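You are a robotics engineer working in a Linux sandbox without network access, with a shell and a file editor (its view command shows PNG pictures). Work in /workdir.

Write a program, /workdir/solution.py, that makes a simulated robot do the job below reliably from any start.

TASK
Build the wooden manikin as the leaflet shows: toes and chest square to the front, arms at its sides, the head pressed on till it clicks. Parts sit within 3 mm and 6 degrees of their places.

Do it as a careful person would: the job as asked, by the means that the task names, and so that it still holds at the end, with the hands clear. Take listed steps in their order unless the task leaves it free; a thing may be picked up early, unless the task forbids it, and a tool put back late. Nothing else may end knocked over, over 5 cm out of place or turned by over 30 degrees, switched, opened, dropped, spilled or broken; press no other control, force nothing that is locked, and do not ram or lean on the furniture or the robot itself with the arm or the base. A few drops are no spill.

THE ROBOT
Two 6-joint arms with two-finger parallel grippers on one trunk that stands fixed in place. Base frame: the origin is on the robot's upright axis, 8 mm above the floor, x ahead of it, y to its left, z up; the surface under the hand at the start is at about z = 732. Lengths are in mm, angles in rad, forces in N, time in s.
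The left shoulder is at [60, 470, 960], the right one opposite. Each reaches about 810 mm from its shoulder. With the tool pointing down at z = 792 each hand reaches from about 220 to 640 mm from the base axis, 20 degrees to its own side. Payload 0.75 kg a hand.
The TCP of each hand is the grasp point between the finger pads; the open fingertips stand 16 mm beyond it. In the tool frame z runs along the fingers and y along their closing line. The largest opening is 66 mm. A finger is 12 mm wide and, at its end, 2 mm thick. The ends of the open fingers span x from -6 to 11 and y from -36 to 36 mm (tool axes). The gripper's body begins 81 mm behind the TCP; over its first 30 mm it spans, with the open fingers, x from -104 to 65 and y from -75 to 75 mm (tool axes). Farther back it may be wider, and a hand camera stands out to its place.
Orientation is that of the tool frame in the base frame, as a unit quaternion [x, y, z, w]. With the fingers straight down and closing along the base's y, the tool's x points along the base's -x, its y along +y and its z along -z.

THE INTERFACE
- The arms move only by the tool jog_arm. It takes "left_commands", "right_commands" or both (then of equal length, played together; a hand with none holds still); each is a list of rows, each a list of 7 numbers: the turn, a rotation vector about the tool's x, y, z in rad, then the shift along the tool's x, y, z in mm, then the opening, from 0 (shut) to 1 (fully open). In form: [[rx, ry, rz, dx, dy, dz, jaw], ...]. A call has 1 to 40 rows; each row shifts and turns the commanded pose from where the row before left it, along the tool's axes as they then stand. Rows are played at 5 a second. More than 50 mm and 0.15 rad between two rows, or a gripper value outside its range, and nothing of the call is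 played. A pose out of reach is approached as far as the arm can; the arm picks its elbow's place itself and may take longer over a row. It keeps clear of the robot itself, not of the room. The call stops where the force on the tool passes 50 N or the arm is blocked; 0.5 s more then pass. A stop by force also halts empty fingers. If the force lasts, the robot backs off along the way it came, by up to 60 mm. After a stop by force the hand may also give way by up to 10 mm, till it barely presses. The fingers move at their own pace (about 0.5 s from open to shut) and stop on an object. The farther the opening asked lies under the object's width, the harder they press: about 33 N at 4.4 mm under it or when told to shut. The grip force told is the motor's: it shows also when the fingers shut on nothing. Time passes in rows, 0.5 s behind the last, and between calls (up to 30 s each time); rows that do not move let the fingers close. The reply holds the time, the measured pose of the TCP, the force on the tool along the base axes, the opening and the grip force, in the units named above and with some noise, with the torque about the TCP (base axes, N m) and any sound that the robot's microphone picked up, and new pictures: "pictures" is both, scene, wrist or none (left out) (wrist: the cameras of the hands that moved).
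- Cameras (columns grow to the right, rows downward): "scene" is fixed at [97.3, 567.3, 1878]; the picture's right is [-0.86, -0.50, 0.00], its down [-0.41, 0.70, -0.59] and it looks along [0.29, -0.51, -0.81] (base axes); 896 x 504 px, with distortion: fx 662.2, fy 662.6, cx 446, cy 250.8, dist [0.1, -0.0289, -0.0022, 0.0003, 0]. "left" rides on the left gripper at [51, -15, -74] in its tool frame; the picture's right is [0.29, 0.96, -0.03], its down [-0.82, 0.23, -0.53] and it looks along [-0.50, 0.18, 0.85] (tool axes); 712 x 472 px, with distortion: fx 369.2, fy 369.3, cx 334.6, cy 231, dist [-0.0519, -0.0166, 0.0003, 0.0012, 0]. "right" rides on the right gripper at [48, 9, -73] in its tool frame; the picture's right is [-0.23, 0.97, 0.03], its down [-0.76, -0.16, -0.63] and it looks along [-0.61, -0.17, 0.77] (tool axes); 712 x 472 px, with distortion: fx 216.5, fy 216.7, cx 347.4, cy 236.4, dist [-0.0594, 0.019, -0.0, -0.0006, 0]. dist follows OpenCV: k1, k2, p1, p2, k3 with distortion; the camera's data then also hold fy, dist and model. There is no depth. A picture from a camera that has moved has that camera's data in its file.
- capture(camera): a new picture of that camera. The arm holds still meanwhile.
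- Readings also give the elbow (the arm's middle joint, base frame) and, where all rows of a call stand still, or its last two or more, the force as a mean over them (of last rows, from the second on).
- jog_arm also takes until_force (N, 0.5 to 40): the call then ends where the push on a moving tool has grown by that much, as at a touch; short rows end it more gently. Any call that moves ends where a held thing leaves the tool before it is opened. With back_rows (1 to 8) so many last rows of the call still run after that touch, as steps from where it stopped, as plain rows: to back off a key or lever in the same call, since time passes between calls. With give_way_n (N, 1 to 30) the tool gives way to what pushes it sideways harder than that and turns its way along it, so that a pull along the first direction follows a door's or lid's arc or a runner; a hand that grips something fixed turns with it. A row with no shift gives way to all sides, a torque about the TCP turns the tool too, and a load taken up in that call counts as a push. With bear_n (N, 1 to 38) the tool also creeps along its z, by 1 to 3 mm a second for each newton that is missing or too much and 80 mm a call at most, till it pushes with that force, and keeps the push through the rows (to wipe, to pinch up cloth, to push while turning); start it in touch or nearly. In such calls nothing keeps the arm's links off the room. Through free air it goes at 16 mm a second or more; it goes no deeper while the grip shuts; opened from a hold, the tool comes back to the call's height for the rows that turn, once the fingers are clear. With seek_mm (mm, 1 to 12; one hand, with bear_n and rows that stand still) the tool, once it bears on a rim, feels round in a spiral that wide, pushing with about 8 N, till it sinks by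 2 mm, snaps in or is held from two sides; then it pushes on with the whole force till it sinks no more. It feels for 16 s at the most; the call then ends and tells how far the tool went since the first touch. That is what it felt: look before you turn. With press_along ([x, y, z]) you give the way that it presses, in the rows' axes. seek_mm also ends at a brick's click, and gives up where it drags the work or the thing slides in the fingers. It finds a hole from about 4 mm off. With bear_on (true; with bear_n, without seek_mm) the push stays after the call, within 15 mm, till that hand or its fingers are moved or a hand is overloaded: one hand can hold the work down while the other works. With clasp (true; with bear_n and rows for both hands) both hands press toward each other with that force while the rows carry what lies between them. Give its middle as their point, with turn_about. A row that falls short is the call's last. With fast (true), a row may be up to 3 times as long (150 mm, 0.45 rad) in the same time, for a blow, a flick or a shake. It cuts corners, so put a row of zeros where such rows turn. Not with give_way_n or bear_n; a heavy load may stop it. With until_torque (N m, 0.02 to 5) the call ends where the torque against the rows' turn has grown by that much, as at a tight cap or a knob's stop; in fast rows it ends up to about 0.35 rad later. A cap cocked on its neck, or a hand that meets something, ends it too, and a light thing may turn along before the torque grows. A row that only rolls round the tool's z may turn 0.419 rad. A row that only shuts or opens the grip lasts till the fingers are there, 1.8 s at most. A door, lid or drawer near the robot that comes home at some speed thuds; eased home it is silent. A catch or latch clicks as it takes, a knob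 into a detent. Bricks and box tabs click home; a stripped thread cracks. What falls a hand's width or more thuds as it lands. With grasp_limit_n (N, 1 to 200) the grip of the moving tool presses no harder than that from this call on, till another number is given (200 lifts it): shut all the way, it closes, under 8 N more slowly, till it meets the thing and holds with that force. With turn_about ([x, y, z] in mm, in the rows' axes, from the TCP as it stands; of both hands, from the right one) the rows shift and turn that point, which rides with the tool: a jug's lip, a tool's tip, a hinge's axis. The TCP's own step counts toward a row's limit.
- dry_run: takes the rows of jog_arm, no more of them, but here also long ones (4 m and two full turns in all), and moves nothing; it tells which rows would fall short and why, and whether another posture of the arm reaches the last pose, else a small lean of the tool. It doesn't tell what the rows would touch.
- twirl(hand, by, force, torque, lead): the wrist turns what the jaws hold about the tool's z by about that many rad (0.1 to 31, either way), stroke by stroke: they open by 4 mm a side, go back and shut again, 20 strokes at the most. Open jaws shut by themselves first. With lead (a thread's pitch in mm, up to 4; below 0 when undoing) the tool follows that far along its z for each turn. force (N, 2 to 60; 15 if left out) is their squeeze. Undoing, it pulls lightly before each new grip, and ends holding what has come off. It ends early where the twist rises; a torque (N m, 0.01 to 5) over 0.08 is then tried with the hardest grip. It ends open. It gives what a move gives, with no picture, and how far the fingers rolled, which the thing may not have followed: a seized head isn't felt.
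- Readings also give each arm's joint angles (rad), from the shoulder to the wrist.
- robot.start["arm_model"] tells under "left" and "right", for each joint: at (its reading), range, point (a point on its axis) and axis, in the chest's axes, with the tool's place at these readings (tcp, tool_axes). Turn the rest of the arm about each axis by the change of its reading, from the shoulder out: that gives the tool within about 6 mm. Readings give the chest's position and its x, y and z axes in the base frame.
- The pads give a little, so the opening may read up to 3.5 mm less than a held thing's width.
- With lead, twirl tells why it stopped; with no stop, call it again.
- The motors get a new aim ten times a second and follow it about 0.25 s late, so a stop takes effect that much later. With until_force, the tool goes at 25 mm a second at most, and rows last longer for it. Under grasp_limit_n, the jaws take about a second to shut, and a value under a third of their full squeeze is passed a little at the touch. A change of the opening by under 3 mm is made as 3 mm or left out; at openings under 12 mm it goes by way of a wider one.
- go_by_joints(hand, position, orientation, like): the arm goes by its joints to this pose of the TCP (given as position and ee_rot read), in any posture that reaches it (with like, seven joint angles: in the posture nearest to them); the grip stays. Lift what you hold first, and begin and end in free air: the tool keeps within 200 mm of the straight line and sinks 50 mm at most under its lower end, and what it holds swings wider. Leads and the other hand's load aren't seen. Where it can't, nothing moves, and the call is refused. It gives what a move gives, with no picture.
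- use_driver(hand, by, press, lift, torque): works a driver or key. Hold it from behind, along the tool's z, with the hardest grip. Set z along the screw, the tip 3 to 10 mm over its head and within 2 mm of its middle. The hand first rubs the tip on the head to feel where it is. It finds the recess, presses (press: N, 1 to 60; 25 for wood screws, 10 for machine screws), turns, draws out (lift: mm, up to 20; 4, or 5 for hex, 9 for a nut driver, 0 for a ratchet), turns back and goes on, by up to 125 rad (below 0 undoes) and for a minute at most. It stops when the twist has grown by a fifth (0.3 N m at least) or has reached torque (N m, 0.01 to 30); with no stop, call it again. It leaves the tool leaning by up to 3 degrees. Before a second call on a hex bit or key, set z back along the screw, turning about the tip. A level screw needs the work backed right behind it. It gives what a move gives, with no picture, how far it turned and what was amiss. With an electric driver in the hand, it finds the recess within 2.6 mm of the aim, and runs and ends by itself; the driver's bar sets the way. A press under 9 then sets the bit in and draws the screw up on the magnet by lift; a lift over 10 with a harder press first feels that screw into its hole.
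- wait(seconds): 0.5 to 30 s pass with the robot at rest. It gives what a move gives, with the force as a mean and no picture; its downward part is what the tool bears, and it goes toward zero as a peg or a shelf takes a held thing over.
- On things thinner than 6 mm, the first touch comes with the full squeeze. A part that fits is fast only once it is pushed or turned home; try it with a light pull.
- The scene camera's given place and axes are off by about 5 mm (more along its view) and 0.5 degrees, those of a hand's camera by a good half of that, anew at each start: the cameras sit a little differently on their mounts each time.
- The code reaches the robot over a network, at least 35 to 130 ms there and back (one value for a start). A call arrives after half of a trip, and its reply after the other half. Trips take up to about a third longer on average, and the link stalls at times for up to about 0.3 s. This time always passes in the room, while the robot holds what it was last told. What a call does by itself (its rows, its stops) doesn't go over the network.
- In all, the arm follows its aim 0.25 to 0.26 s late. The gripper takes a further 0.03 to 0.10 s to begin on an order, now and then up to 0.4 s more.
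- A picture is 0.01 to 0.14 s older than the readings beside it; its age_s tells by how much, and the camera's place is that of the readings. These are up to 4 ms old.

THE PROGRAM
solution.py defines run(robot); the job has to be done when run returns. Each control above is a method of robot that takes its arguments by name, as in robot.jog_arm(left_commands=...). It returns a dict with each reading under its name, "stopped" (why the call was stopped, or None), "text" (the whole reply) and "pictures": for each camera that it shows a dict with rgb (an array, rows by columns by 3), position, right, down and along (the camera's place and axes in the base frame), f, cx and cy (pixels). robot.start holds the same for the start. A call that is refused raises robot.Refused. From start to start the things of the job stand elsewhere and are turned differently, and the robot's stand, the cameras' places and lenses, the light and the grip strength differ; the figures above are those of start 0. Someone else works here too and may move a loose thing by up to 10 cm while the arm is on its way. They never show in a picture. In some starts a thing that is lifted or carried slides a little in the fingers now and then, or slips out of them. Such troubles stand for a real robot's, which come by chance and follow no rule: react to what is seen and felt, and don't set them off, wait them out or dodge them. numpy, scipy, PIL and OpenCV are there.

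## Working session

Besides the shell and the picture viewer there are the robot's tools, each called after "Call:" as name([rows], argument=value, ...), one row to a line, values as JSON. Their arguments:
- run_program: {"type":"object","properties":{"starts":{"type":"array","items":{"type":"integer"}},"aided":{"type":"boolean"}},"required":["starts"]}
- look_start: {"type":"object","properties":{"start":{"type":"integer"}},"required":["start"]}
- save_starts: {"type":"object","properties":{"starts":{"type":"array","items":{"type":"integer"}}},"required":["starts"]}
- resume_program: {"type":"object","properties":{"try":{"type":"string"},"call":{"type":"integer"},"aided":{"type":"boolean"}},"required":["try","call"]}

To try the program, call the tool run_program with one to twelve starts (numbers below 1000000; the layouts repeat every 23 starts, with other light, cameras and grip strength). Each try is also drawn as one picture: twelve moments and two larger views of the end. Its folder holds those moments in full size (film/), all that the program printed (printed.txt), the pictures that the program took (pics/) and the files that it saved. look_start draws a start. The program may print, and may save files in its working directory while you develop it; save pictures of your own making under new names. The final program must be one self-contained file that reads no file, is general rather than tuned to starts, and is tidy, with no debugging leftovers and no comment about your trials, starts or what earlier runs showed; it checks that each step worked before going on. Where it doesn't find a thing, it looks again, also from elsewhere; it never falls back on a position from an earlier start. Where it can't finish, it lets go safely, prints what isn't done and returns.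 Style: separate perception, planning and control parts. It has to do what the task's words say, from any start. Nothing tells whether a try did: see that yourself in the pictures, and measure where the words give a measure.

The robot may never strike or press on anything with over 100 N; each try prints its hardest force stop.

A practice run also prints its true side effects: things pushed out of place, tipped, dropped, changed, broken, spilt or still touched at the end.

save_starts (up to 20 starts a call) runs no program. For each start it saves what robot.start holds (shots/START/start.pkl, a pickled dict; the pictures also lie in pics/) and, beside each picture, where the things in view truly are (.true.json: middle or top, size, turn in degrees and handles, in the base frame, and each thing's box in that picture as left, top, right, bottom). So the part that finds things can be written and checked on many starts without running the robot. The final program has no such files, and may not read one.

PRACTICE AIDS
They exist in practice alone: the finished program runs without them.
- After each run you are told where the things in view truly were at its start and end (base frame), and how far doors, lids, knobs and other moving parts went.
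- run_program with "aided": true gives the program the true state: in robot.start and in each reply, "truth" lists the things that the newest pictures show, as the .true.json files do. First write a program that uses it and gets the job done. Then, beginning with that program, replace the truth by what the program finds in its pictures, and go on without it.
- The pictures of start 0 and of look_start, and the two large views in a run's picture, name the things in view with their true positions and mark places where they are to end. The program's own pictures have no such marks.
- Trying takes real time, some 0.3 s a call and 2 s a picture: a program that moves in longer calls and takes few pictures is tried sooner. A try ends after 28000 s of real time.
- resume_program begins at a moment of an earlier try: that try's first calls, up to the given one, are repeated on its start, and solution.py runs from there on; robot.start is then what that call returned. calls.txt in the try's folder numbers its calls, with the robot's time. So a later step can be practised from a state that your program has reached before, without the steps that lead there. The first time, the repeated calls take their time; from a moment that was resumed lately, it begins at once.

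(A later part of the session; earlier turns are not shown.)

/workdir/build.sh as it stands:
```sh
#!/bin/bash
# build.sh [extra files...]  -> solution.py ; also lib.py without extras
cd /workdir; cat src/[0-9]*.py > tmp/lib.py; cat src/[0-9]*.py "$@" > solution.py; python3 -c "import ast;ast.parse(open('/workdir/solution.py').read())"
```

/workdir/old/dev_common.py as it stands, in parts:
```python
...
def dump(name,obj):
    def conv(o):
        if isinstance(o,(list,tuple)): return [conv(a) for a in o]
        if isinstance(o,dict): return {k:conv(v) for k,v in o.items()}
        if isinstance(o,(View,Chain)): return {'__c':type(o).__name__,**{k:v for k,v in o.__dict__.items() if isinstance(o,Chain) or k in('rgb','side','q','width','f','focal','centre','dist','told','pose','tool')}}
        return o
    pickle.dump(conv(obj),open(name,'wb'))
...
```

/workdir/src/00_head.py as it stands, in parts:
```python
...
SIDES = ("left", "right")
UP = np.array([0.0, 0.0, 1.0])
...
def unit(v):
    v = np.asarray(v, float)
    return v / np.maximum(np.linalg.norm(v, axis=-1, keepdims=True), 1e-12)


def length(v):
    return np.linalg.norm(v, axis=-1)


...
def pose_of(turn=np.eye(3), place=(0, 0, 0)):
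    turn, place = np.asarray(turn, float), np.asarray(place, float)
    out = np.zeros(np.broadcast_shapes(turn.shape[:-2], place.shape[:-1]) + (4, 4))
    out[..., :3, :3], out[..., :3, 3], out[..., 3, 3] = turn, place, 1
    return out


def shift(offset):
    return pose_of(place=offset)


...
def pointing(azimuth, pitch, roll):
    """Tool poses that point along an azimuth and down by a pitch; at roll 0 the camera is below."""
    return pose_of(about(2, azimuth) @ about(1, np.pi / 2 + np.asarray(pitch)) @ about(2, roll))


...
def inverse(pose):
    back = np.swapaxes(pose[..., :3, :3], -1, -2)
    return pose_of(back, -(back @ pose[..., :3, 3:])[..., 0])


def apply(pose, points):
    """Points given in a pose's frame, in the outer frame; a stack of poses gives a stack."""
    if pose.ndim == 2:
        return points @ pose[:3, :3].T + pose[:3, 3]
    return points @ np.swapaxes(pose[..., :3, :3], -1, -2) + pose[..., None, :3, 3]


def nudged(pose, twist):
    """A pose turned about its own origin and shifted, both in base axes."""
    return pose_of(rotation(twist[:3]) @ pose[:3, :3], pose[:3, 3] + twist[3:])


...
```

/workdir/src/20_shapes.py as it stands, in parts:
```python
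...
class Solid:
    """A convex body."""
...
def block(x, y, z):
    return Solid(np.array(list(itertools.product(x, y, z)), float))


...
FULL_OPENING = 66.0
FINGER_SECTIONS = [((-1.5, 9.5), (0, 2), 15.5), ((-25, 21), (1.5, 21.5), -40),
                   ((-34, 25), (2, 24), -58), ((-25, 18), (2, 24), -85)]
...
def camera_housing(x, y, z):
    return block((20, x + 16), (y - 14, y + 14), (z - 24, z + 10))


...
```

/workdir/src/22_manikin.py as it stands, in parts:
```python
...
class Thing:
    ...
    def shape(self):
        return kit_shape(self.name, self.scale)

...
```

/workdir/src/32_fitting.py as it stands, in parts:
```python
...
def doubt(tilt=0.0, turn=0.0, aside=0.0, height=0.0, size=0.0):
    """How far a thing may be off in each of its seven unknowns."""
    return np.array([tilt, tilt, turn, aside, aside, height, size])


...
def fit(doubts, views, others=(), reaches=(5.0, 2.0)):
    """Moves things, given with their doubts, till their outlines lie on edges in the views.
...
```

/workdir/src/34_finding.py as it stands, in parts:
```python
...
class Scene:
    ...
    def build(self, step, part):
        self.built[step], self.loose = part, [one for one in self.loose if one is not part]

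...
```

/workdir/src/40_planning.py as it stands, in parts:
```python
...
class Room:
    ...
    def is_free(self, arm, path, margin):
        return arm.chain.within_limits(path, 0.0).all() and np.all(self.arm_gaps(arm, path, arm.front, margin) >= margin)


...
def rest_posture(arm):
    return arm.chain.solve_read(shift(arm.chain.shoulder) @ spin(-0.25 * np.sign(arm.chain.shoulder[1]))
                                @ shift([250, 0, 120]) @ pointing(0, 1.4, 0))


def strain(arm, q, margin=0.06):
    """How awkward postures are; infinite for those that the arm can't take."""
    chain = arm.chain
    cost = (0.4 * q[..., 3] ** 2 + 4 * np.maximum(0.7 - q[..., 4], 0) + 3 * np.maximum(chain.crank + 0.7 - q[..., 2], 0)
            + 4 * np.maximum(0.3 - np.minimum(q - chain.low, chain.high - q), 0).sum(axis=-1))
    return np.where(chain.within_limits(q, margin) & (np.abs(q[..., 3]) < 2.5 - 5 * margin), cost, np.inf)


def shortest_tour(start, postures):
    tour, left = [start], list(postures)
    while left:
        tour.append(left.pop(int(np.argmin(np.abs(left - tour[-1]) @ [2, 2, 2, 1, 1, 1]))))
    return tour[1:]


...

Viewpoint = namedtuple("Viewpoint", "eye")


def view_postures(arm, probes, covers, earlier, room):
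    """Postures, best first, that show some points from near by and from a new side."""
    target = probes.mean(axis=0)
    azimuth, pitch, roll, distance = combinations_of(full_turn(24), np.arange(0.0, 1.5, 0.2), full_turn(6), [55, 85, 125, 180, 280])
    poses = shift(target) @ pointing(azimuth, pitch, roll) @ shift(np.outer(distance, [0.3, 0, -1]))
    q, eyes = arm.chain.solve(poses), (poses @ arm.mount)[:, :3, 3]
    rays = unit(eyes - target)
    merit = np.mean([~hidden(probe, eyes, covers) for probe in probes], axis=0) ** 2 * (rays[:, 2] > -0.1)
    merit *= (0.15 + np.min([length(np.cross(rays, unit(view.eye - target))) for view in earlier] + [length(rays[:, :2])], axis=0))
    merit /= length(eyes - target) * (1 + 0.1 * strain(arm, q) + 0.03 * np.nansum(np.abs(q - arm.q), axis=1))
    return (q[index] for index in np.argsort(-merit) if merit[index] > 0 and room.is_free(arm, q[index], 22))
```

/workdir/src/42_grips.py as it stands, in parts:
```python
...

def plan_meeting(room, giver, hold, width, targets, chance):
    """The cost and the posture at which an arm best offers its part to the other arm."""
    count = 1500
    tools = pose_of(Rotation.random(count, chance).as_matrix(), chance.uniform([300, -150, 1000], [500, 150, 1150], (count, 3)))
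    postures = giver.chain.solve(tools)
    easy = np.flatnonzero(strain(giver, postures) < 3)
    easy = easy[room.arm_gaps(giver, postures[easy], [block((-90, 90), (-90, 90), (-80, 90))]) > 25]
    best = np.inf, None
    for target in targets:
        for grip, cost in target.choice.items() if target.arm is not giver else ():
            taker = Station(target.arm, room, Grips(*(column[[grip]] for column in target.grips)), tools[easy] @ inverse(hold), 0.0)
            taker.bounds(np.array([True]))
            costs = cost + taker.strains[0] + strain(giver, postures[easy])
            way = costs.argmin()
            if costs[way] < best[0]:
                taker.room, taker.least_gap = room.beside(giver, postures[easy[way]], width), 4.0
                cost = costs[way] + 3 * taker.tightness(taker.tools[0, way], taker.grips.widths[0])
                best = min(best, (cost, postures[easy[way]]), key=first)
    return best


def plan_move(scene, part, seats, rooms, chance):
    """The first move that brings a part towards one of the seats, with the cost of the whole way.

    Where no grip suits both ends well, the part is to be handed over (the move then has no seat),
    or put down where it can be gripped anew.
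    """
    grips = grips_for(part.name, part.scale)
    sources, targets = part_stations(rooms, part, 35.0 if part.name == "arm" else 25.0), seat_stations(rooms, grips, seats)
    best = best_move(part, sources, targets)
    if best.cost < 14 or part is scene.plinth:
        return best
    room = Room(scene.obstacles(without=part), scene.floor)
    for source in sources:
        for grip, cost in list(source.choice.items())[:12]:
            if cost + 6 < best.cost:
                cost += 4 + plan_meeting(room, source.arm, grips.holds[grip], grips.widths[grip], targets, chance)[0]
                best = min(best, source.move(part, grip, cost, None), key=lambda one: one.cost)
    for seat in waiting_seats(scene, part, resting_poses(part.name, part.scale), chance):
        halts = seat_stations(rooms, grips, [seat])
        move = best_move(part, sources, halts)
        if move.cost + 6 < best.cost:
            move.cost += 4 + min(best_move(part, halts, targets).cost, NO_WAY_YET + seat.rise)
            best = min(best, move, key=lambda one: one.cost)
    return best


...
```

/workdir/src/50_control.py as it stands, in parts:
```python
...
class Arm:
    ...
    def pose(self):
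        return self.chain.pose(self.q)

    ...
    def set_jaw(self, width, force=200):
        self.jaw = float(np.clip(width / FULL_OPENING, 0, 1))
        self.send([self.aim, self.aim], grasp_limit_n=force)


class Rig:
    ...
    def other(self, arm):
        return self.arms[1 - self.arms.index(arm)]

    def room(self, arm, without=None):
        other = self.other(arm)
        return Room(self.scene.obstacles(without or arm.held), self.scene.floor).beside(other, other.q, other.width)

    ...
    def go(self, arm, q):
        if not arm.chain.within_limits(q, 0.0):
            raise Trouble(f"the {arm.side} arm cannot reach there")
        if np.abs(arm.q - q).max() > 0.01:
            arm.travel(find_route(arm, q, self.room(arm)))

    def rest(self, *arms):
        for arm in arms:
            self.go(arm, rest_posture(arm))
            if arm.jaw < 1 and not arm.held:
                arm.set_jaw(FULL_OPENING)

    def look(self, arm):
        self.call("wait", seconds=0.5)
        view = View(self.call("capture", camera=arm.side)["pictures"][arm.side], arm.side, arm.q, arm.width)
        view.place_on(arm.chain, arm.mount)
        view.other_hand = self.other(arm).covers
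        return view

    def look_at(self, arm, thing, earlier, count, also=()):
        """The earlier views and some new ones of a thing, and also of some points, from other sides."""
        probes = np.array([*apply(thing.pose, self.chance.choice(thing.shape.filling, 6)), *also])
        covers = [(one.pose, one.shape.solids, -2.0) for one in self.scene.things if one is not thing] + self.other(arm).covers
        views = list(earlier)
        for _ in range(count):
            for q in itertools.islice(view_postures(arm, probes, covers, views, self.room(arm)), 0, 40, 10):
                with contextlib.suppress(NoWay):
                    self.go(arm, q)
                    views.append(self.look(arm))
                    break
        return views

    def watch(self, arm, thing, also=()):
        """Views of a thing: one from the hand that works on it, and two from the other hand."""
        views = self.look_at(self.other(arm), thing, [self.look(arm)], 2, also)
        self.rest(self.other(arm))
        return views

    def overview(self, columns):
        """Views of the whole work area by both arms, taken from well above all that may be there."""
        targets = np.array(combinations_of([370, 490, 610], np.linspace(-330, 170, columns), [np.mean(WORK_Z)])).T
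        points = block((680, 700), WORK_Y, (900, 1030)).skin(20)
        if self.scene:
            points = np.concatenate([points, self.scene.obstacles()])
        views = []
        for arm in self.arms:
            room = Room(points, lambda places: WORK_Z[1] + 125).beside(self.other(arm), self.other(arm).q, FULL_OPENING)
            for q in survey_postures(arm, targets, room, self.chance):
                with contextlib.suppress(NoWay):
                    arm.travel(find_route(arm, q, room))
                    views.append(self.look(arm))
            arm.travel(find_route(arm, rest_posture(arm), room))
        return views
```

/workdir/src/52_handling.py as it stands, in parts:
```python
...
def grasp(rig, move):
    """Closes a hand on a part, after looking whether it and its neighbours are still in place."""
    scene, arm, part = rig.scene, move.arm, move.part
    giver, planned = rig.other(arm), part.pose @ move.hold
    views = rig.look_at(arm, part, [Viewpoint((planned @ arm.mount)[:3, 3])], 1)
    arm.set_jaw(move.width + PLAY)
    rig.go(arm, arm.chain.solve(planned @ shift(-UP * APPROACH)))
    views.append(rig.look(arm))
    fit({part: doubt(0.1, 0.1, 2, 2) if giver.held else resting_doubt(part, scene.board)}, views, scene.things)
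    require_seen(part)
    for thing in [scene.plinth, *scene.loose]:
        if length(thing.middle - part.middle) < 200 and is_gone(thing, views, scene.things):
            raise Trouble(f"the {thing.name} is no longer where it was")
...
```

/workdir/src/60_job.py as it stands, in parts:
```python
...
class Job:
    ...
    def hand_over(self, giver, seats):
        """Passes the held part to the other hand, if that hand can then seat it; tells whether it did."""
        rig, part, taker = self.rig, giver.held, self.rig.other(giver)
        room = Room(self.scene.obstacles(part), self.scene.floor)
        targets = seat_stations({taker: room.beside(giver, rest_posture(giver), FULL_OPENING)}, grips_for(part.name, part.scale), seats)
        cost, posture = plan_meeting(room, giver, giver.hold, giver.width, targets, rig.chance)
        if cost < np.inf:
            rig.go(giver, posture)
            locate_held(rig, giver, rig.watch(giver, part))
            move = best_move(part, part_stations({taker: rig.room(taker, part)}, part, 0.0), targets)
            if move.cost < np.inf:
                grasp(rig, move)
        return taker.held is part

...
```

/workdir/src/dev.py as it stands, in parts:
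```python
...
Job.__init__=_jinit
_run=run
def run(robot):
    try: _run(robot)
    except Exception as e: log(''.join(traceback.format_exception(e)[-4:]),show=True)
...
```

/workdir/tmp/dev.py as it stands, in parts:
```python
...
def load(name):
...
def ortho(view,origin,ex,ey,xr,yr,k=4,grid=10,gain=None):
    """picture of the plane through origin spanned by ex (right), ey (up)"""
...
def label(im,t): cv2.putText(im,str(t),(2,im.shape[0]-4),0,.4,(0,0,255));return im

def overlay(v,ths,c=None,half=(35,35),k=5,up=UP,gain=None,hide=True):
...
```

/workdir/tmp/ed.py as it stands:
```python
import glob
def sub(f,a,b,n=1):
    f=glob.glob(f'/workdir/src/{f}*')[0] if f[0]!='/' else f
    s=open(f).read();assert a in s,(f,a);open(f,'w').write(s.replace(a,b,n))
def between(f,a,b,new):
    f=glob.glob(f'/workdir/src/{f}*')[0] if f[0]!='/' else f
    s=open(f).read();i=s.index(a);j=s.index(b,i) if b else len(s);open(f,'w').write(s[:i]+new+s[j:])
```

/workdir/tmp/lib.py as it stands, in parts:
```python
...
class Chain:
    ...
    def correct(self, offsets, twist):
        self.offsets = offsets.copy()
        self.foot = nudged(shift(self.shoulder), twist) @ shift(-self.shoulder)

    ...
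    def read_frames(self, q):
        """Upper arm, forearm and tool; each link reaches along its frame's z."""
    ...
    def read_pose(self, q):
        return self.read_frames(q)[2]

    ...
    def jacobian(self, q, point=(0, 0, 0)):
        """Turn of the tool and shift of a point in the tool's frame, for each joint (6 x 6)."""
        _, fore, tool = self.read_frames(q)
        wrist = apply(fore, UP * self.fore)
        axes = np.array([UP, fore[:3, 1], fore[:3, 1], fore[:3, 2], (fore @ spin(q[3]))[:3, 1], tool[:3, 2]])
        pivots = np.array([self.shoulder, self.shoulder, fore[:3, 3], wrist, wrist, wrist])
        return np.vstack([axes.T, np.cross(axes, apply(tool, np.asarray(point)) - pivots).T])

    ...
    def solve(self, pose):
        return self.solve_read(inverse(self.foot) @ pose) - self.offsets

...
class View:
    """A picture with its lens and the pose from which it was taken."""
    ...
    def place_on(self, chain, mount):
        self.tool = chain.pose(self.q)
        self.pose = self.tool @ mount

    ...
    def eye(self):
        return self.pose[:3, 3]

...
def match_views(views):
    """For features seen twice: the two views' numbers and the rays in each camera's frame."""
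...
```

```bash
cd /workdir/tmp && pkill -f h7.py; python3 - <<'EOF'
from ed import *
sub('42','width, targets, chance):','width, targets):');sub('42','    count = 1500\n','    count, chance = 1500, np.random.default_rng(0)\n')
sub('42','grips.widths[grip], targets, chance)','grips.widths[grip], targets)');sub('60','giver.width, targets, rig.chance)','giver.width, targets)')
EOF
cd .. && ./build.sh src/dev.py
```

```text
(no output)
```

Call:
run_program(starts=[0,14])

```text
start 0: the program ran to its end; ended at 408 s after 131 calls; force stops 0; side effects: none; picture: runs/023_start0/film.png
truly, at the start (base frame, mm): manikin plinth middle [421.0, -61.0, 818.0], turned -104.0 degrees; manikin shin middle [391.0, 151.0, 761.0], turned -43.0 degrees; manikin thigh middle [598.0, 37.0, 772.0], turned 158.0 degrees; manikin shin middle [454.0, -206.0, 771.0], turned 115.0 degrees; manikin thigh middle [604.0, -185.0, 772.0], turned 153.0 degrees; hip block middle [536.0, 5.0, 798.0], turned 74.0 degrees; waist ball middle [519.0, 92.0, 750.0], turned -75.0 degrees; chest block middle [532.0, 179.0, 767.0], turned -41.0 degrees; manikin arm middle [636.0, 127.0, 811.0], turned -99.0 degrees; manikin arm middle [552.0, -270.0, 811.0], turned -99.0 degrees; manikin head middle [558.0, -166.0, 765.0], turned 160.0 degrees; manikin board middle [511.0, -72.0, 802.0], turned -99.0 degrees
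truly, at the end (base frame, mm): manikin plinth middle [421.0, -61.0, 818.0], turned -104.0 degrees; manikin shin middle [391.0, 151.0, 761.0], turned -43.0 degrees; manikin thigh middle [598.0, 37.0, 772.0], turned 158.0 degrees; manikin shin middle [454.0, -206.0, 771.0], turned 115.0 degrees; manikin thigh middle [604.0, -185.0, 772.0], turned 153.0 degrees; hip block middle [536.0, 5.0, 798.0], turned 74.0 degrees; waist ball middle [519.0, 92.0, 750.0], turned -75.0 degrees; chest block middle [532.0, 179.0, 767.0], turned -41.0 degrees; manikin arm middle [636.0, 127.0, 811.0], turned -99.0 degrees; manikin arm middle [552.0, -270.0, 811.0], turned -99.0 degrees; manikin head middle [558.0, -166.0, 765.0], turned 160.0 degrees; manikin board middle [511.0, -72.0, 802.0], turned -99.0 degrees; folded teal t-shirt middle [727.0, 339.0, 782.0]; folded teal t-shirt middle [728.0, 333.0, 762.0]; folded teal t-shirt middle [732.0, 341.0, 742.0]
 131   File "solution.py", line 2133, in g
    r=f(*a,**k)
  File "solution.py", line 752, in fit
    evidence = outline_evidence(things, views, [one for one in others if one not in doubts], reach)
  File "solution.py", line 728, in outline_evidence
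    keep = view.shows(view.project(points), 5)
           ^^^^^^^^^^
AttributeError: 'Viewpoint' object has no attribute 'shows'

 131 END 322s

start 14: the program ran to its end; ended at 405 s after 134 calls; force stops 0; side effects: none; picture: runs/023_start14/film.png
truly, at the start (base frame, mm): manikin plinth middle [320.0, 32.0, 831.0], turned 84.0 degrees; manikin shin middle [530.0, -86.0, 787.0], turned 159.0 degrees; manikin thigh middle [561.0, 45.0, 788.0], turned 44.0 degrees; manikin shin middle [597.0, -209.0, 787.0], turned -95.0 degrees; manikin thigh middle [593.0, -20.0, 788.0], turned -49.0 degrees; hip block middle [343.0, -160.0, 813.0], turned 154.0 degrees; waist ball middle [479.0, -275.0, 766.0], turned 69.0 degrees; chest block middle [281.0, -233.0, 774.0], turned 3.0 degrees; manikin arm middle [563.0, 153.0, 827.0], turned -89.0 degrees; manikin arm middle [549.0, -247.0, 827.0], turned -89.0 degrees; manikin head middle [554.0, -152.0, 770.0], turned -55.0 degrees; manikin board middle [475.0, -62.0, 818.0], turned -89.0 degrees
truly, at the end (base frame, mm): manikin plinth middle [320.0, 32.0, 831.0], turned 84.0 degrees; manikin shin middle [530.0, -86.0, 787.0], turned 159.0 degrees; manikin thigh middle [561.0, 45.0, 788.0], turned 44.0 degrees; manikin shin middle [597.0, -209.0, 787.0], turned -95.0 degrees; manikin thigh middle [593.0, -20.0, 788.0], turned -49.0 degrees; hip block middle [343.0, -160.0, 813.0], turned 154.0 degrees; waist ball middle [479.0, -275.0, 766.0], turned 69.0 degrees; chest block middle [281.0, -233.0, 774.0], turned 3.0 degrees; manikin arm middle [563.0, 153.0, 827.0], turned -89.0 degrees; manikin arm middle [549.0, -247.0, 827.0], turned -89.0 degrees; manikin head middle [554.0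, -152.0, 770.0], turned -55.0 degrees; manikin board middle [475.0, -62.0, 818.0], turned -89.0 degrees; teal t-shirt middle [628.0, -463.0, 785.0], its own corners (two of the hem, then the upper outer ends) [[568.0, -465.0, 754.0], [621.0, -460.0, 754.0], [661.0, -564.0, 754.0], [579.0, -384.0, 754.0]], the middle of its top edge [713.0, -473.0, 756.0], 19% lying open
 134   File "solution.py", line 2133, in g
    r=f(*a,**k)
  File "solution.py", line 752, in fit
    evidence = outline_evidence(things, views, [one for one in others if one not in doubts], reach)
  File "solution.py", line 728, in outline_evidence
    keep = view.shows(view.project(points), 5)
           ^^^^^^^^^^
AttributeError: 'Viewpoint' object has no attribute 'shows'

 134 END 320s
```

```bash
cd /workdir/tmp && python3 - <<'EOF'
from ed import *
sub('40','Viewpoint = namedtuple("Viewpoint", "eye")\n\n\n','')
sub('40','unit(view.eye - target))) for view in earlier]','unit(eye - target))) for eye in earlier]')
sub('40','from near by and from a new side."""','from near by, and not as the earlier eyes saw them."""')
sub('50','"""The earlier views and some new ones of a thing, and also of some points, from other sides."""','"""Views of a thing, and also of some points, from other sides than an eye has and than each other."""')
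sub('50','thing, earlier, count, also','thing, eye, count, also');sub('50','views = list(earlier)','views = []')
sub('50','''            for q in itertools.islice(view_postures(arm, probes, covers, views, self.room(arm)), 0, 40, 10):''','''            postures = view_postures(arm, probes, covers, [eye] + [view.eye for view in views], self.room(arm))
            for q in itertools.islice(postures, 0, 40, 10):''')
sub('50','''        views = self.look_at(self.other(arm), thing, [self.look(arm)], 2, also)''','''        own = self.look(arm)
        views = [own, *self.look_at(self.other(arm), thing, own.eye, 2, also)]''')
sub('52','[Viewpoint((planned @ arm.mount)[:3, 3])]','(planned @ arm.mount)[:3, 3]')
sub('dev',"_run=run\n","_run=run\nlog({k:v for k,v in os.environ.items() if 'THREAD' in k},cv2.getNumThreads())\n")
EOF
cd .. && ./build.sh src/dev.py; cat runs/023_start0/log.txt | head -5; ls runs/023_start*/ck*; cat > r.sh <<'EOF'
#!/bin/bash
# r.sh RUN CALL : prepare a resume
echo /workdir/runs/$1/ck$2.pkl > /workdir/tmp/resume.txt; ls $(cat /workdir/tmp/resume.txt) >/dev/null; /workdir/build.sh src/dev.py ${@:3}
EOF
chmod +x r.sh
```

```text
 120 FOUND waist0.61 hip0.69 thigh0.60 thigh0.61 arm0.62 arm0.59 head0.59 chest0.61 shin0.60 shin0.58
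 120 CHECKPOINT 347.40 284s cpu 48s
 122 GRASP shin left cost 3.0 w16.9 at [409. 156. 769.] dir [ 0.49  0.15 -0.86] -> Step(name='shin', side=-1)
 131   File "solution.py", line 2133, in g
    r=f(*a,**k)
runs/023_start0/ck120.pkl
runs/023_start14/ck123.pkl
```

```bash
cd /workdir && ./r.sh 023_start0 120
```

```text
(no output)
```

Call:
resume_program(try="023_start0", call=120)

```text
start 0: the program ran to its end; ended at 568 s after 72 calls; force stops 0; side effects: mk shin0 is still touched; picture: runs/024_start0/film.png
truly, at the start (base frame, mm): manikin plinth middle [421.0, -61.0, 818.0], turned -104.0 degrees; manikin shin middle [391.0, 151.0, 761.0], turned -43.0 degrees; manikin thigh middle [598.0, 37.0, 772.0], turned 158.0 degrees; manikin shin middle [454.0, -206.0, 771.0], turned 115.0 degrees; manikin thigh middle [604.0, -185.0, 772.0], turned 153.0 degrees; hip block middle [536.0, 5.0, 798.0], turned 74.0 degrees; waist ball middle [519.0, 92.0, 750.0], turned -75.0 degrees; chest block middle [532.0, 179.0, 767.0], turned -41.0 degrees; manikin arm middle [636.0, 127.0, 811.0], turned -99.0 degrees; manikin arm middle [552.0, -270.0, 811.0], turned -99.0 degrees; manikin head middle [558.0, -166.0, 765.0], turned 160.0 degrees; manikin board middle [511.0, -72.0, 802.0], turned -99.0 degrees
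truly, at the end (base frame, mm): manikin plinth middle [421.0, -61.0, 818.0], turned -104.0 degrees; manikin shin middle [412.0, -47.0, 830.0], turned -102.0 degrees; manikin thigh middle [598.0, 37.0, 772.0], turned 158.0 degrees; manikin shin middle [454.0, -206.0, 771.0], turned 115.0 degrees; manikin thigh middle [604.0, -185.0, 772.0], turned 153.0 degrees; hip block middle [536.0, 5.0, 798.0], turned 74.0 degrees; waist ball middle [519.0, 92.0, 750.0], turned -75.0 degrees; chest block middle [532.0, 179.0, 767.0], turned -41.0 degrees; manikin arm middle [636.0, 128.0, 811.0], turned -98.0 degrees; manikin arm middle [552.0, -269.0, 811.0], turned -98.0 degrees; manikin head middle [558.0, -166.0, 765.0], turned 160.0 degrees; manikin board middle [511.0, -72.0, 802.0], turned -99.0 degrees; manikin leaflet middle [802.0, -135.0, 865.0], turned -96.0 degrees
 192   File "solution.py", line 1907, in measure_held
    locate_on_seat(rig.scene, part, seat, views)
    ~~~~~~~~~~~~~~^^^^^^^^^^^^^^^^^^^^^^^^^^^^^^
  File "solution.py", line 1880, in locate_on_seat
    require_seen(*doubts)
    ~~~~~~~~~~~~^^^^^^^^^
  File "solution.py", line 1817, in require_seen
    raise Trouble(f"the {thing.name} is not seen where it should be")
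lib.Trouble: the shin is not seen where it should be

 192 END 532s
```

```bash
cd /workdir && grep -v '^ *File\|^    [a-z~]' runs/024_start0/log.txt | cut -c1-220; cat >> tmp/dev.py <<'EOF'

def _vs(s,d):
    s.__dict__.update(d)
    if 'png' in d: s.rgb=cv2.imdecode(d['png'],1);s.other_hand=[(p,[Solid(c) for c in so],m) for p,so,m in d['oh']]
View.__setstate__=_vs
def pk(run,name): return pickle.load(open(f'/workdir/runs/{run}/{name}'+('' if name.endswith('.pkl') else '.pkl'),'rb'))
def getfit(run,n):
    d,before,ids,others,reaches=pk(run,f'fit{n}');return d,before,[pk(run,i) for i in ids],others,reaches
def grid(rows,name='/workdir/tmp/m1.png'):
    rows=[np.hstack(r) for r in rows];w=max(r.shape[1] for r in rows);cv2.imwrite(name,np.vstack([np.pad(r,((0,0),(0,w-r.shape[1]),(0,0))) for r in rows]))
EOF
cat > tmp/sf.py <<'EOF'
from dev import *
# sf.py run n1 n2 ... [h=half] [k=zoom] [raw=1]
o=dict(a.split('=') for a in sys.argv if '=' in a);h=float(o.get('h',45));k=float(o.get('k',3.4));rows=[]
for n in [a for a in sys.argv[2:] if '=' not in a]:
    d,b,V,others,_=getfit(sys.argv[1],n);T=list(d)
    rows.append([cv2.resize(v.rgb[...,::-1],(400,265),interpolation=cv2.INTER_AREA) if 'raw' in o else label(overlay(v,T,c=T[0].middle+UP*float(o.get('z',0)),half=(h,h),k=k),f'{n} {v.side} {length(v.eye-T[0].middle):.0f}') for v in V])
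grid(rows)
EOF
cd tmp; python3 sf.py 024_start0 5 6 z=-15
```

```text
   0 {'OPENBLAS_NUM_THREADS': '1', 'OMP_NUM_THREADS': '1'} 2
 122 GRASP shin left cost 3.0 w16.9 at [409. 156. 769.] dir [ 0.49  0.15 -0.86] -> Step(name='shin', side=-1)
 131   fit 1 grasp ll shin s0.65 n252 r[-0.5  0.6  2.1] d[-0.8  0.2  0.2]
 135   fit 2 grasp lll shin s0.65 n384 r[ 0.1 -0.2 -1.3] d[0.2 0.1 0. ]
 139  closed 16.00 err [ 0.49 -0.34 -0.47]
 156   fit 3 locate_held lrr shin s0.52 n274 r[ 0.7  0.9 -1.1] d[ 0.6 -0.4  0.2]
 156   fit_from 41 shin 0.54 276
 156   fit 4 locate_on_seat lrr plinth s0.59 n818 r[ 0.   0.  -2.3] d[-0.1  1.4  0.6]
 156   fit 5 locate_on_seat lrr shin s0.48 n274 r[0.2 0.5 0.4] d[-0.8  0.5  0.2] plinth s0.56 n816 r[-0.2 -0.1 -0. ] d[ 0.  -0.3  0.1]
 156  measured h145.9 a2.4 turn1.6 tilt1.3 rise 133.35
 158  aimed h135.8 a0.4 turn-0.2 tilt0.1
 164  lowered False h90.8 a1.1 turn-0.1 tilt0.1 [-0.3  1.9  3.5]
 177   fit 6 locate_held lrr shin s0.55 n248 r[-0.1  0.2  1.5] d[-0.1 -0.1  1.5]
 177   fit 7 locate_on_seat lrr plinth s0.55 n1079 r[0.  0.  1.9] d[-0.3 -0.1  0.2]
 177   fit 8 locate_on_seat lrr shin s0.56 n253 r[ 0.1 -0.2  0. ] d[-0.1  0.1  0. ] plinth s0.55 n1083 r[ 0.3  0.4 -0.6] d[-0.1  0.   0.3]
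 177  measured h89.4 a0.7 turn0.1 tilt0.2 rise 133.35
 180  lowered False h42.9 a0.8 turn0.2 tilt0.4 [ 2.1 -1.   3.2]
 192   fit 9 locate_held lrr shin s0.37 n261 r[0.4 1.9 1.7] d[ 0.2 -0.4 -0.6]
 192   fit_from 41 shin 0.44 247
 192   fit 10 locate_on_seat lrr plinth s0.39 n1048 r[0.  0.  0.2] d[ 0.4  0.  -0.3]
 192   fit 11 locate_on_seat lrr shin s0.34 n252 r[3.9 0.9 2. ] d[ 2.7 -0.4 -0.4] plinth s0.39 n1031 r[0.1 0.1 0.2] d[ 0.3 -0.  -0.2]
 192   File "solution.py", line 1907, in measure_held
lib.Trouble: the shin is not seen where it should be

 192 END 532s
```

View /workdir/tmp/m1.png

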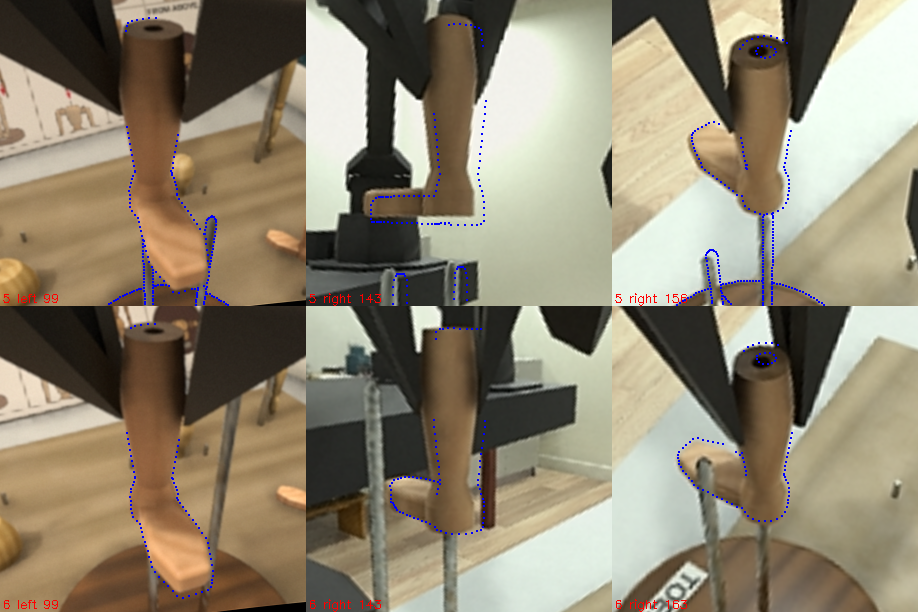

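```bash
cd /workdir && cat > src/e12.py <<'EOF'
def _run(robot):
    job=Job(robot);rig=job.rig;sc=job.scene;ch=np.random.default_rng(1);V=[];H=[]
    for arm in rig.arms:
        room=rig.room(arm);n=3000
        T=np.array([430,-60,800])+ch.uniform(-1,1,(n,3))*[60,120,0]+np.outer(ch.uniform(0,200,n),UP)
        P=shift(T)@pointing(ch.uniform(-2.2,2.2,n),ch.uniform(0,.8,n),ch.uniform(-3.2,3.2,n))@shift(np.outer(ch.uniform(60,200,n),[.3,0,-1]))
        q=arm.chain.solve(P);q=q[strain(arm,q)<6];Q=list(itertools.islice((o for o in q if room.is_free(arm,o,25)),22))
        for o in shortest_tour(arm.q,Q):
            try: rig.go(arm,o);v=rig.look(arm);v.way=arm.way;V.append(v)
            except NoWay as e: print(e)
        rig.rest(arm)
    l,r=rig.arms;c=np.array([380,-20,1090])
    for roll in (0,np.pi/2,np.pi*.97):
        try:
            rig.go(r,r.chain.solve(shift(c)@pointing(0,np.pi/2,roll-1.57)@shift([0,0,90])))
            C=shift(c)@pointing(-np.pi/2,0,np.linspace(-3.1,3.1,40))@shift([0,0,-260])@inverse(l.mount);q=l.chain.solve(C);rig.go(l,q[strain(l,q).argmin()])
            H.append((rig.look(l),r.pose,r.width))
            r.set_jaw(28);H.append((rig.look(l),r.pose,r.width));r.set_jaw(66);rig.rest(l)
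        except Trouble as e: print(e)
    pickle.dump((V,H),open('data.pkl','wb'))
EOF
./r.sh 023_start0 120 src/e12.py
```

```text
(no output)
```

Call:
resume_program(try="023_start0", call=120)

```text
start 0: the program ran to its end; ended at 783 s after 174 calls; force stops 0; side effects: none; picture: runs/025_start0/film.png
truly, at the start (base frame, mm): manikin plinth middle [421.0, -61.0, 818.0], turned -104.0 degrees; manikin shin middle [391.0, 151.0, 761.0], turned -43.0 degrees; manikin thigh middle [598.0, 37.0, 772.0], turned 158.0 degrees; manikin shin middle [454.0, -206.0, 771.0], turned 115.0 degrees; manikin thigh middle [604.0, -185.0, 772.0], turned 153.0 degrees; hip block middle [536.0, 5.0, 798.0], turned 74.0 degrees; waist ball middle [519.0, 92.0, 750.0], turned -75.0 degrees; chest block middle [532.0, 179.0, 767.0], turned -41.0 degrees; manikin arm middle [636.0, 127.0, 811.0], turned -99.0 degrees; manikin arm middle [552.0, -270.0, 811.0], turned -99.0 degrees; manikin head middle [558.0, -166.0, 765.0], turned 160.0 degrees; manikin board middle [511.0, -72.0, 802.0], turned -99.0 degrees
truly, at the end (base frame, mm): manikin plinth middle [421.0, -61.0, 818.0], turned -104.0 degrees; manikin shin middle [391.0, 151.0, 761.0], turned -43.0 degrees; manikin thigh middle [598.0, 37.0, 772.0], turned 158.0 degrees; manikin shin middle [454.0, -206.0, 771.0], turned 115.0 degrees; manikin thigh middle [604.0, -185.0, 772.0], turned 153.0 degrees; hip block middle [536.0, 5.0, 798.0], turned 74.0 degrees; waist ball middle [519.0, 92.0, 750.0], turned -75.0 degrees; chest block middle [532.0, 179.0, 767.0], turned -41.0 degrees; manikin arm middle [636.0, 127.0, 811.0], turned -99.0 degrees; manikin arm middle [552.0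, -270.0, 811.0], turned -99.0 degrees; manikin head middle [558.0, -166.0, 765.0], turned 160.0 degrees; manikin board middle [511.0, -72.0, 802.0], turned -99.0 degrees
 294 END 316s
```

```bash
cd /workdir/tmp && cat > c1.py <<'EOF'
from dev import *
V2,H=pk('025_start0','data');job,V1=pk('023_start0','survey120');V=V1+V2
ims=[]
for v,T,w in H[:4]:
    d=unit(v.eye-apply(T,np.array([0,0,-90.])))@T[:3,:3];ax=int(abs(d[1])>abs(d[0]));print(d,w)
    if ax==0 or w>60: ims.append(ortho(v,T[:3,3],T[:3,1-ax],-T[:3,2],(-130,80) if ax else (-90,90),(-25,235),2.2,10,.55))
grid([ims])
t0=time.time();M=match_views(V);pickle.dump(M,open('match25.pkl','wb'));print(len(M[0]),time.time()-t0,(np.bincount(M[0],minlength=len(V))+np.bincount(M[1],minlength=len(V))))
EOF
timeout 500 python3 c1.py
```

```text
[-1.   -0.01  0.  ] 65.9
[-1.   -0.01  0.  ] 28.2
[0.   1.   0.04] 65.9
[0.   1.   0.01] 28.2
58901 7.7291553020477295 [1520 2259 1402 3016  157 1828 2609 4220 4216 3395  376 1924 3380  976  163 2289  476  338 1695  210  696   86 1718  696  184 1217  886 1810  557 1425 2285 2210  903
  856  461  669 4257 2559  842 1124  501 1505 1481 2761 1601 1132 3590 3159  850  615  535   38 3465 3567 2116  218 2104 3354 1551 1413  454 1420  538  352  643  454
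  391  297  389  666 1212 1626 1351 1223 2342  724 1086 1854 1881 1453]
```

View /workdir/tmp/m1.png

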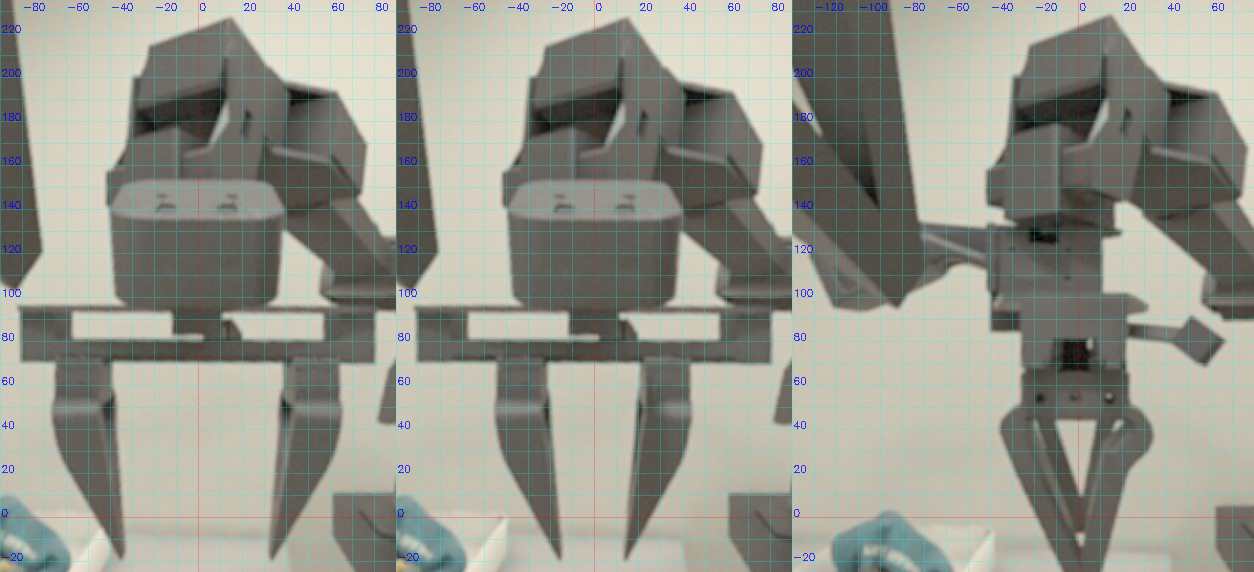

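```bash
cd /workdir/tmp && python3 - <<'EOF'
from ed import *
between('20','FINGER_SECTIONS =','LINK =','''FINGER_SECTIONS = [((-1.5, 9.5), (0, 2), 15.5), ((-16, 18), (1, 19), -20), ((-23, 28), (1.3, 24), -34),
                   ((-28, 29), (2, 26), -48), ((-22, 22), (2, 25), -73)]
PALM = [block((-27, 24), (-76, 76), (-100, -72)), block((-115, -30), (-25, 25), (-142, -90)),
        block((-38, 20), (-34, 34), (-140, -85)), block((-38, 38), (-38, 38), (-232, -136))]
''')
sub('20','(z - 24, z + 10)','(z - 24, z + 6)')
EOF
../build.sh; cat > c2.py <<'EOF'
from dev import *
V2,H=pk('025_start0','data');job,V1=pk('023_start0','survey120');V=V1+V2
first_,second,ra,rb=pickle.load(open('match25.pkl','rb'));focal=np.array([v.f for v in V])
chains={a.side:a.chain for a in job.rig.arms};told={h:inverse(chains[h].read_pose(v.q))@v.told for h in SIDES for v in V if v.side==h}
def torques(ch,q):
    up,fo,to=ch.read_frames(q);J=ch.jacobian(q,(-15,0,-120));t=-J[5]*10e-3
    t[1]+=(np.sin(q[1]+ch.crank)*(.15*8+.3*10)+np.sin(q[1]+q[2])*1.5);t[2]+=np.sin(q[1]+q[2])*1.5
    return t
Q=np.array([v.q for v in V]);TQ=np.array([torques(chains[v.side],v.q) for v in V]);side=np.array([v.side for v in V])
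WAY=np.array([getattr(v,'way',None) if hasattr(v,'way') else np.sign(v.q-(V[i-1].q if i%18 else rest_posture(job.rig.arms[i//18]))) for i,v in enumerate(V)])
base=[0.02, 0.012, 0.015, 0.07, 0.025, 0.07] + ([0.004] * 3 + [3.0] * 3) * 2
FE={'flex':(TQ,[1e-6,.002,.003,.015,.015,.03]),'slack':(np.tanh(TQ/.05),[1e-6,1e-6,1e-6,.01,.01,.01]),'way':(WAY,[.004]*6),'gain':(Q-Q.mean(0),[.01]*6),'sin':(np.sin(Q),[.01]*6),'cos':(np.cos(Q),[.01]*6)}
def poses(x,names):
    P=np.zeros((len(V),4,4))
    for h,o in zip(SIDES,x.reshape(2,-1)):
        m=side==h;chains[h].correct(o[:6],o[6:12]);q=Q[m]+sum(FE[n][0][m]*o[18+6*i:24+6*i] for i,n in enumerate(names))
        P[m]=chains[h].pose(q)@nudged(told[h],o[12:18])
    return P
def miss(P,k):
    f,s=first_[k],second[k];a=np.einsum('nij,nj->ni',P[f,:3,:3],ra[k]);b=np.einsum('nij,nj->ni',P[s,:3,:3],rb[k]);e=P[s,:3,3]-P[f,:3,3]
    ca,cb=np.cross(e,a),np.cross(e,b);return np.sum(ca*b,1)/np.maximum(np.hypot(length(cb)/focal[f],length(ca)/focal[s]),.05)
def solve(names,k):
    sp=np.tile(base+sum([FE[n][1] for n in names],[]),2);x=0*sp
    for tol in (20,10,5,3,2,1,.7,.5,.5,.5):
        m=miss(poses(x,names),k);J=np.stack([miss(poses(x+1e-3*r,names),k)-m for r in np.diag(sp)],1)*1e3;w=.25/(tol*(1+(m/tol)**2))**2
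        x-=sp*np.linalg.solve((J.T*w)@J+np.eye(len(sp)),(J.T*w)@m+x/sp)
    return x
if __name__=='__main__':
  old=np.flatnonzero(second<36);new=np.flatnonzero(second>=36);allk=np.arange(len(second))[::5]
  for names in ([],['flex'],['slack'],['way'],['gain'],['sin','cos'],['flex','slack'],['flex','slack','way']):
    x=solve(names,old[::2]);P=poses(x,names);r=[np.median(abs(miss(P,k))) for k in(old,new)]
    x=solve(names,allk);P=poses(x,names);r+=[np.median(abs(miss(P,k))) for k in(old,new)];print(names,np.round(r,3))
    if names: print((x.reshape(2,-1)[:,18:]*1e3).round(1))
EOF
timeout 570 python3 c2.py
```

```text
[] [0.31 0.43 0.34 0.31]
['flex'] [0.29 0.55 0.33 0.3 ]
[[ 0.  -0.   0.2 -1.7 -1.3  7.3]
 [ 0.   0.1 -0.6 -1.  -0.7 -2.8]]
['slack'] [0.31 0.45 0.34 0.31]
[[ 0.  -0.  -0.   0.  -0.   0.7]
 [ 0.   0.  -0.   0.3 -0.1  0.1]]
['way'] [0.29 0.47 0.33 0.3 ]
[[ 0.   0.2  0.2 -0.1  0.  -0.5]
 [-0.1 -0.2 -0.  -0.2 -0.1 -0.2]]
['gain'] [0.28 0.47 0.34 0.3 ]
[[ 2.4  2.   1.8 -0.   1.4 -0.1]
 [-1.9  0.6  0.6  0.8  1.  -0.1]]
['sin', 'cos'] [0.27 0.42 0.32 0.29]
[[ 4.6  2.9 -0.7 -0.1  2.3  0.1 -0.4  0.6 -2.6 -0.7 -1.5 -0.9]
 [-0.7  2.2 -2.4  0.3  0.4 -0.7  1.6  6.2 -1.2  1.1 -1.3 -0.1]]
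['flex', 'slack'] [0.29 0.57 0.33 0.3 ]
[[  0.   -0.    0.2  -2.5  -1.3   5.3   0.   -0.   -0.    0.4   0.1   0.1]
 [  0.    0.1  -0.6  -1.5  -0.7 -16.    0.   -0.   -0.    0.2  -0.    1.5]]
['flex', 'slack', 'way'] [0.27 0.56 0.32 0.29]
[[  0.   -0.    0.1  -1.9  -1.3   7.4   0.   -0.   -0.    0.3   0.2  -0.2   0.    0.2   0.2  -0.    0.   -0.4]
 [  0.    0.2  -0.4  -1.9  -1.1 -15.8   0.   -0.   -0.    0.2  -0.    1.4  -0.1  -0.2  -0.   -0.1  -0.2  -0. ]]
```

```bash
cd /workdir/tmp && cat > c3.py <<'EOF'
from c2 import *
def kab(A,B):
    R=Rotation.align_vectors(B-B.mean(0),A-A.mean(0))[0].as_matrix();return pose_of(R,B.mean(0)-R@A.mean(0))
def pts(P): return P[:,:3,3]+130*P[:,:3,2]
xa=solve([],np.arange(len(second))[::2]);Pa=poses(xa,[]);print((xa.reshape(2,-1)*np.array([1e3]*9+[1]*3+[1e3]*3+[1]*3)).round(1))
def check(x):
    poses(x,[]);out=[]
    for n in (5,8,11):
        d,b,W,others,_=getfit('024_start0',n);old=W[0].pose
        for v in W: v.place_on(chains[v.side],nudged(told[v.side],x.reshape(2,-1)[SIDES.index(v.side),12:18]))
        for t in others: t.pose=W[0].pose@inverse(old)@t.pose
        fit({t:doubt(.02,.05,2,2) for t in d},W,others,(6,3.5,1.8));out+=[t.support for t in d]
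    return np.array(out)
print('all',check(xa))
ch=np.random.default_rng(0);hi=np.arange(36);lo=np.arange(36,80)
for name,S in [('hi',hi),('lo',lo),('hi+lo/4',np.r_[hi,lo[::4]]),('hi+lo/4b',np.r_[hi,lo[2::4]]),('hi+lo/2',np.r_[hi,lo[::2]]),('hi+lo/2b',np.r_[hi,lo[1::2]]),('hi/2+lo/2',np.r_[hi[::2],lo[1::2]])]:
    k=np.flatnonzero(np.isin(first_,S)&np.isin(second,S));x=solve([],k);P=poses(x,[]);e=length(apply(kab(pts(P),pts(Pa)),pts(P))-pts(Pa))
    print(name,len(k),np.percentile(e,[50,90,100]),check(x))
    if name in('hi','lo'): print((x.reshape(2,-1)*np.array([1e3]*9+[1]*3+[1e3]*3+[1]*3)).round(1))
EOF
timeout 570 python3 c3.py
```

```text
[[  -8.2   -4.    -5.2    7.7  -38.9 -102.7    5.     1.5   -0.3    0.5   -2.3    0.7   -1.6    1.9   -0.2   -0.4   -1.6    3.2]
 [  27.4    1.3   -5.3 -116.6   -6.5  -52.6   -6.3   -1.5    1.1   -0.5    2.3   -0.7   -0.5   -2.6   -0.4    0.8    2.4    0.8]]
all [0.65 0.67 0.6  0.73 0.49 0.56]
hi 11915 [1.02 1.59 1.98] [0.52 0.55 0.55 0.55 0.32 0.39]
[[  -8.7   -6.    -6.1    7.8  -39.3 -101.9    5.6    0.8   -0.3    0.5   -1.4    0.    -1.6    1.4   -0.2   -0.1   -1.5    3.1]
 [  28.1    1.1   -9.1 -116.9   -4.1  -54.1   -5.6   -0.8    1.1   -0.5    1.4   -0.     1.1   -1.4   -0.4    0.2    3.2    0.3]]
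lo 17708 [0.37 0.64 0.96] [0.71 0.73 0.63 0.76 0.57 0.76]
[[  -7.9   -2.3   -5.3    7.8  -38.5 -102.6    3.4    1.3   -0.3    0.4   -3.     1.    -2.1    2.6   -0.1   -0.7   -1.9    2.8]
 [  26.3   -0.1   -3.5 -116.5   -6.1  -53.5   -5.1   -1.3    1.1   -0.4    3.    -1.    -1.2   -2.8   -0.3    1.     2.2    0.5]]
hi+lo/4 20462 [0.38 0.88 1.31] [0.57 0.64 0.55 0.6  0.42 0.4 ]
hi+lo/4b 20284 [0.49 0.7  0.8 ] [0.57 0.56 0.55 0.58 0.37 0.39]
hi+lo/2 31296 [0.21 0.29 0.36] [0.63 0.68 0.59 0.72 0.49 0.57]
hi+lo/2b 30005 [0.44 0.62 0.74] [0.55 0.51 0.56 0.56 0.36 0.35]
hi/2+lo/2 12341 [0.64 0.83 0.93] [0.64 0.62 0.61 0.68 0.45 0.46]
```

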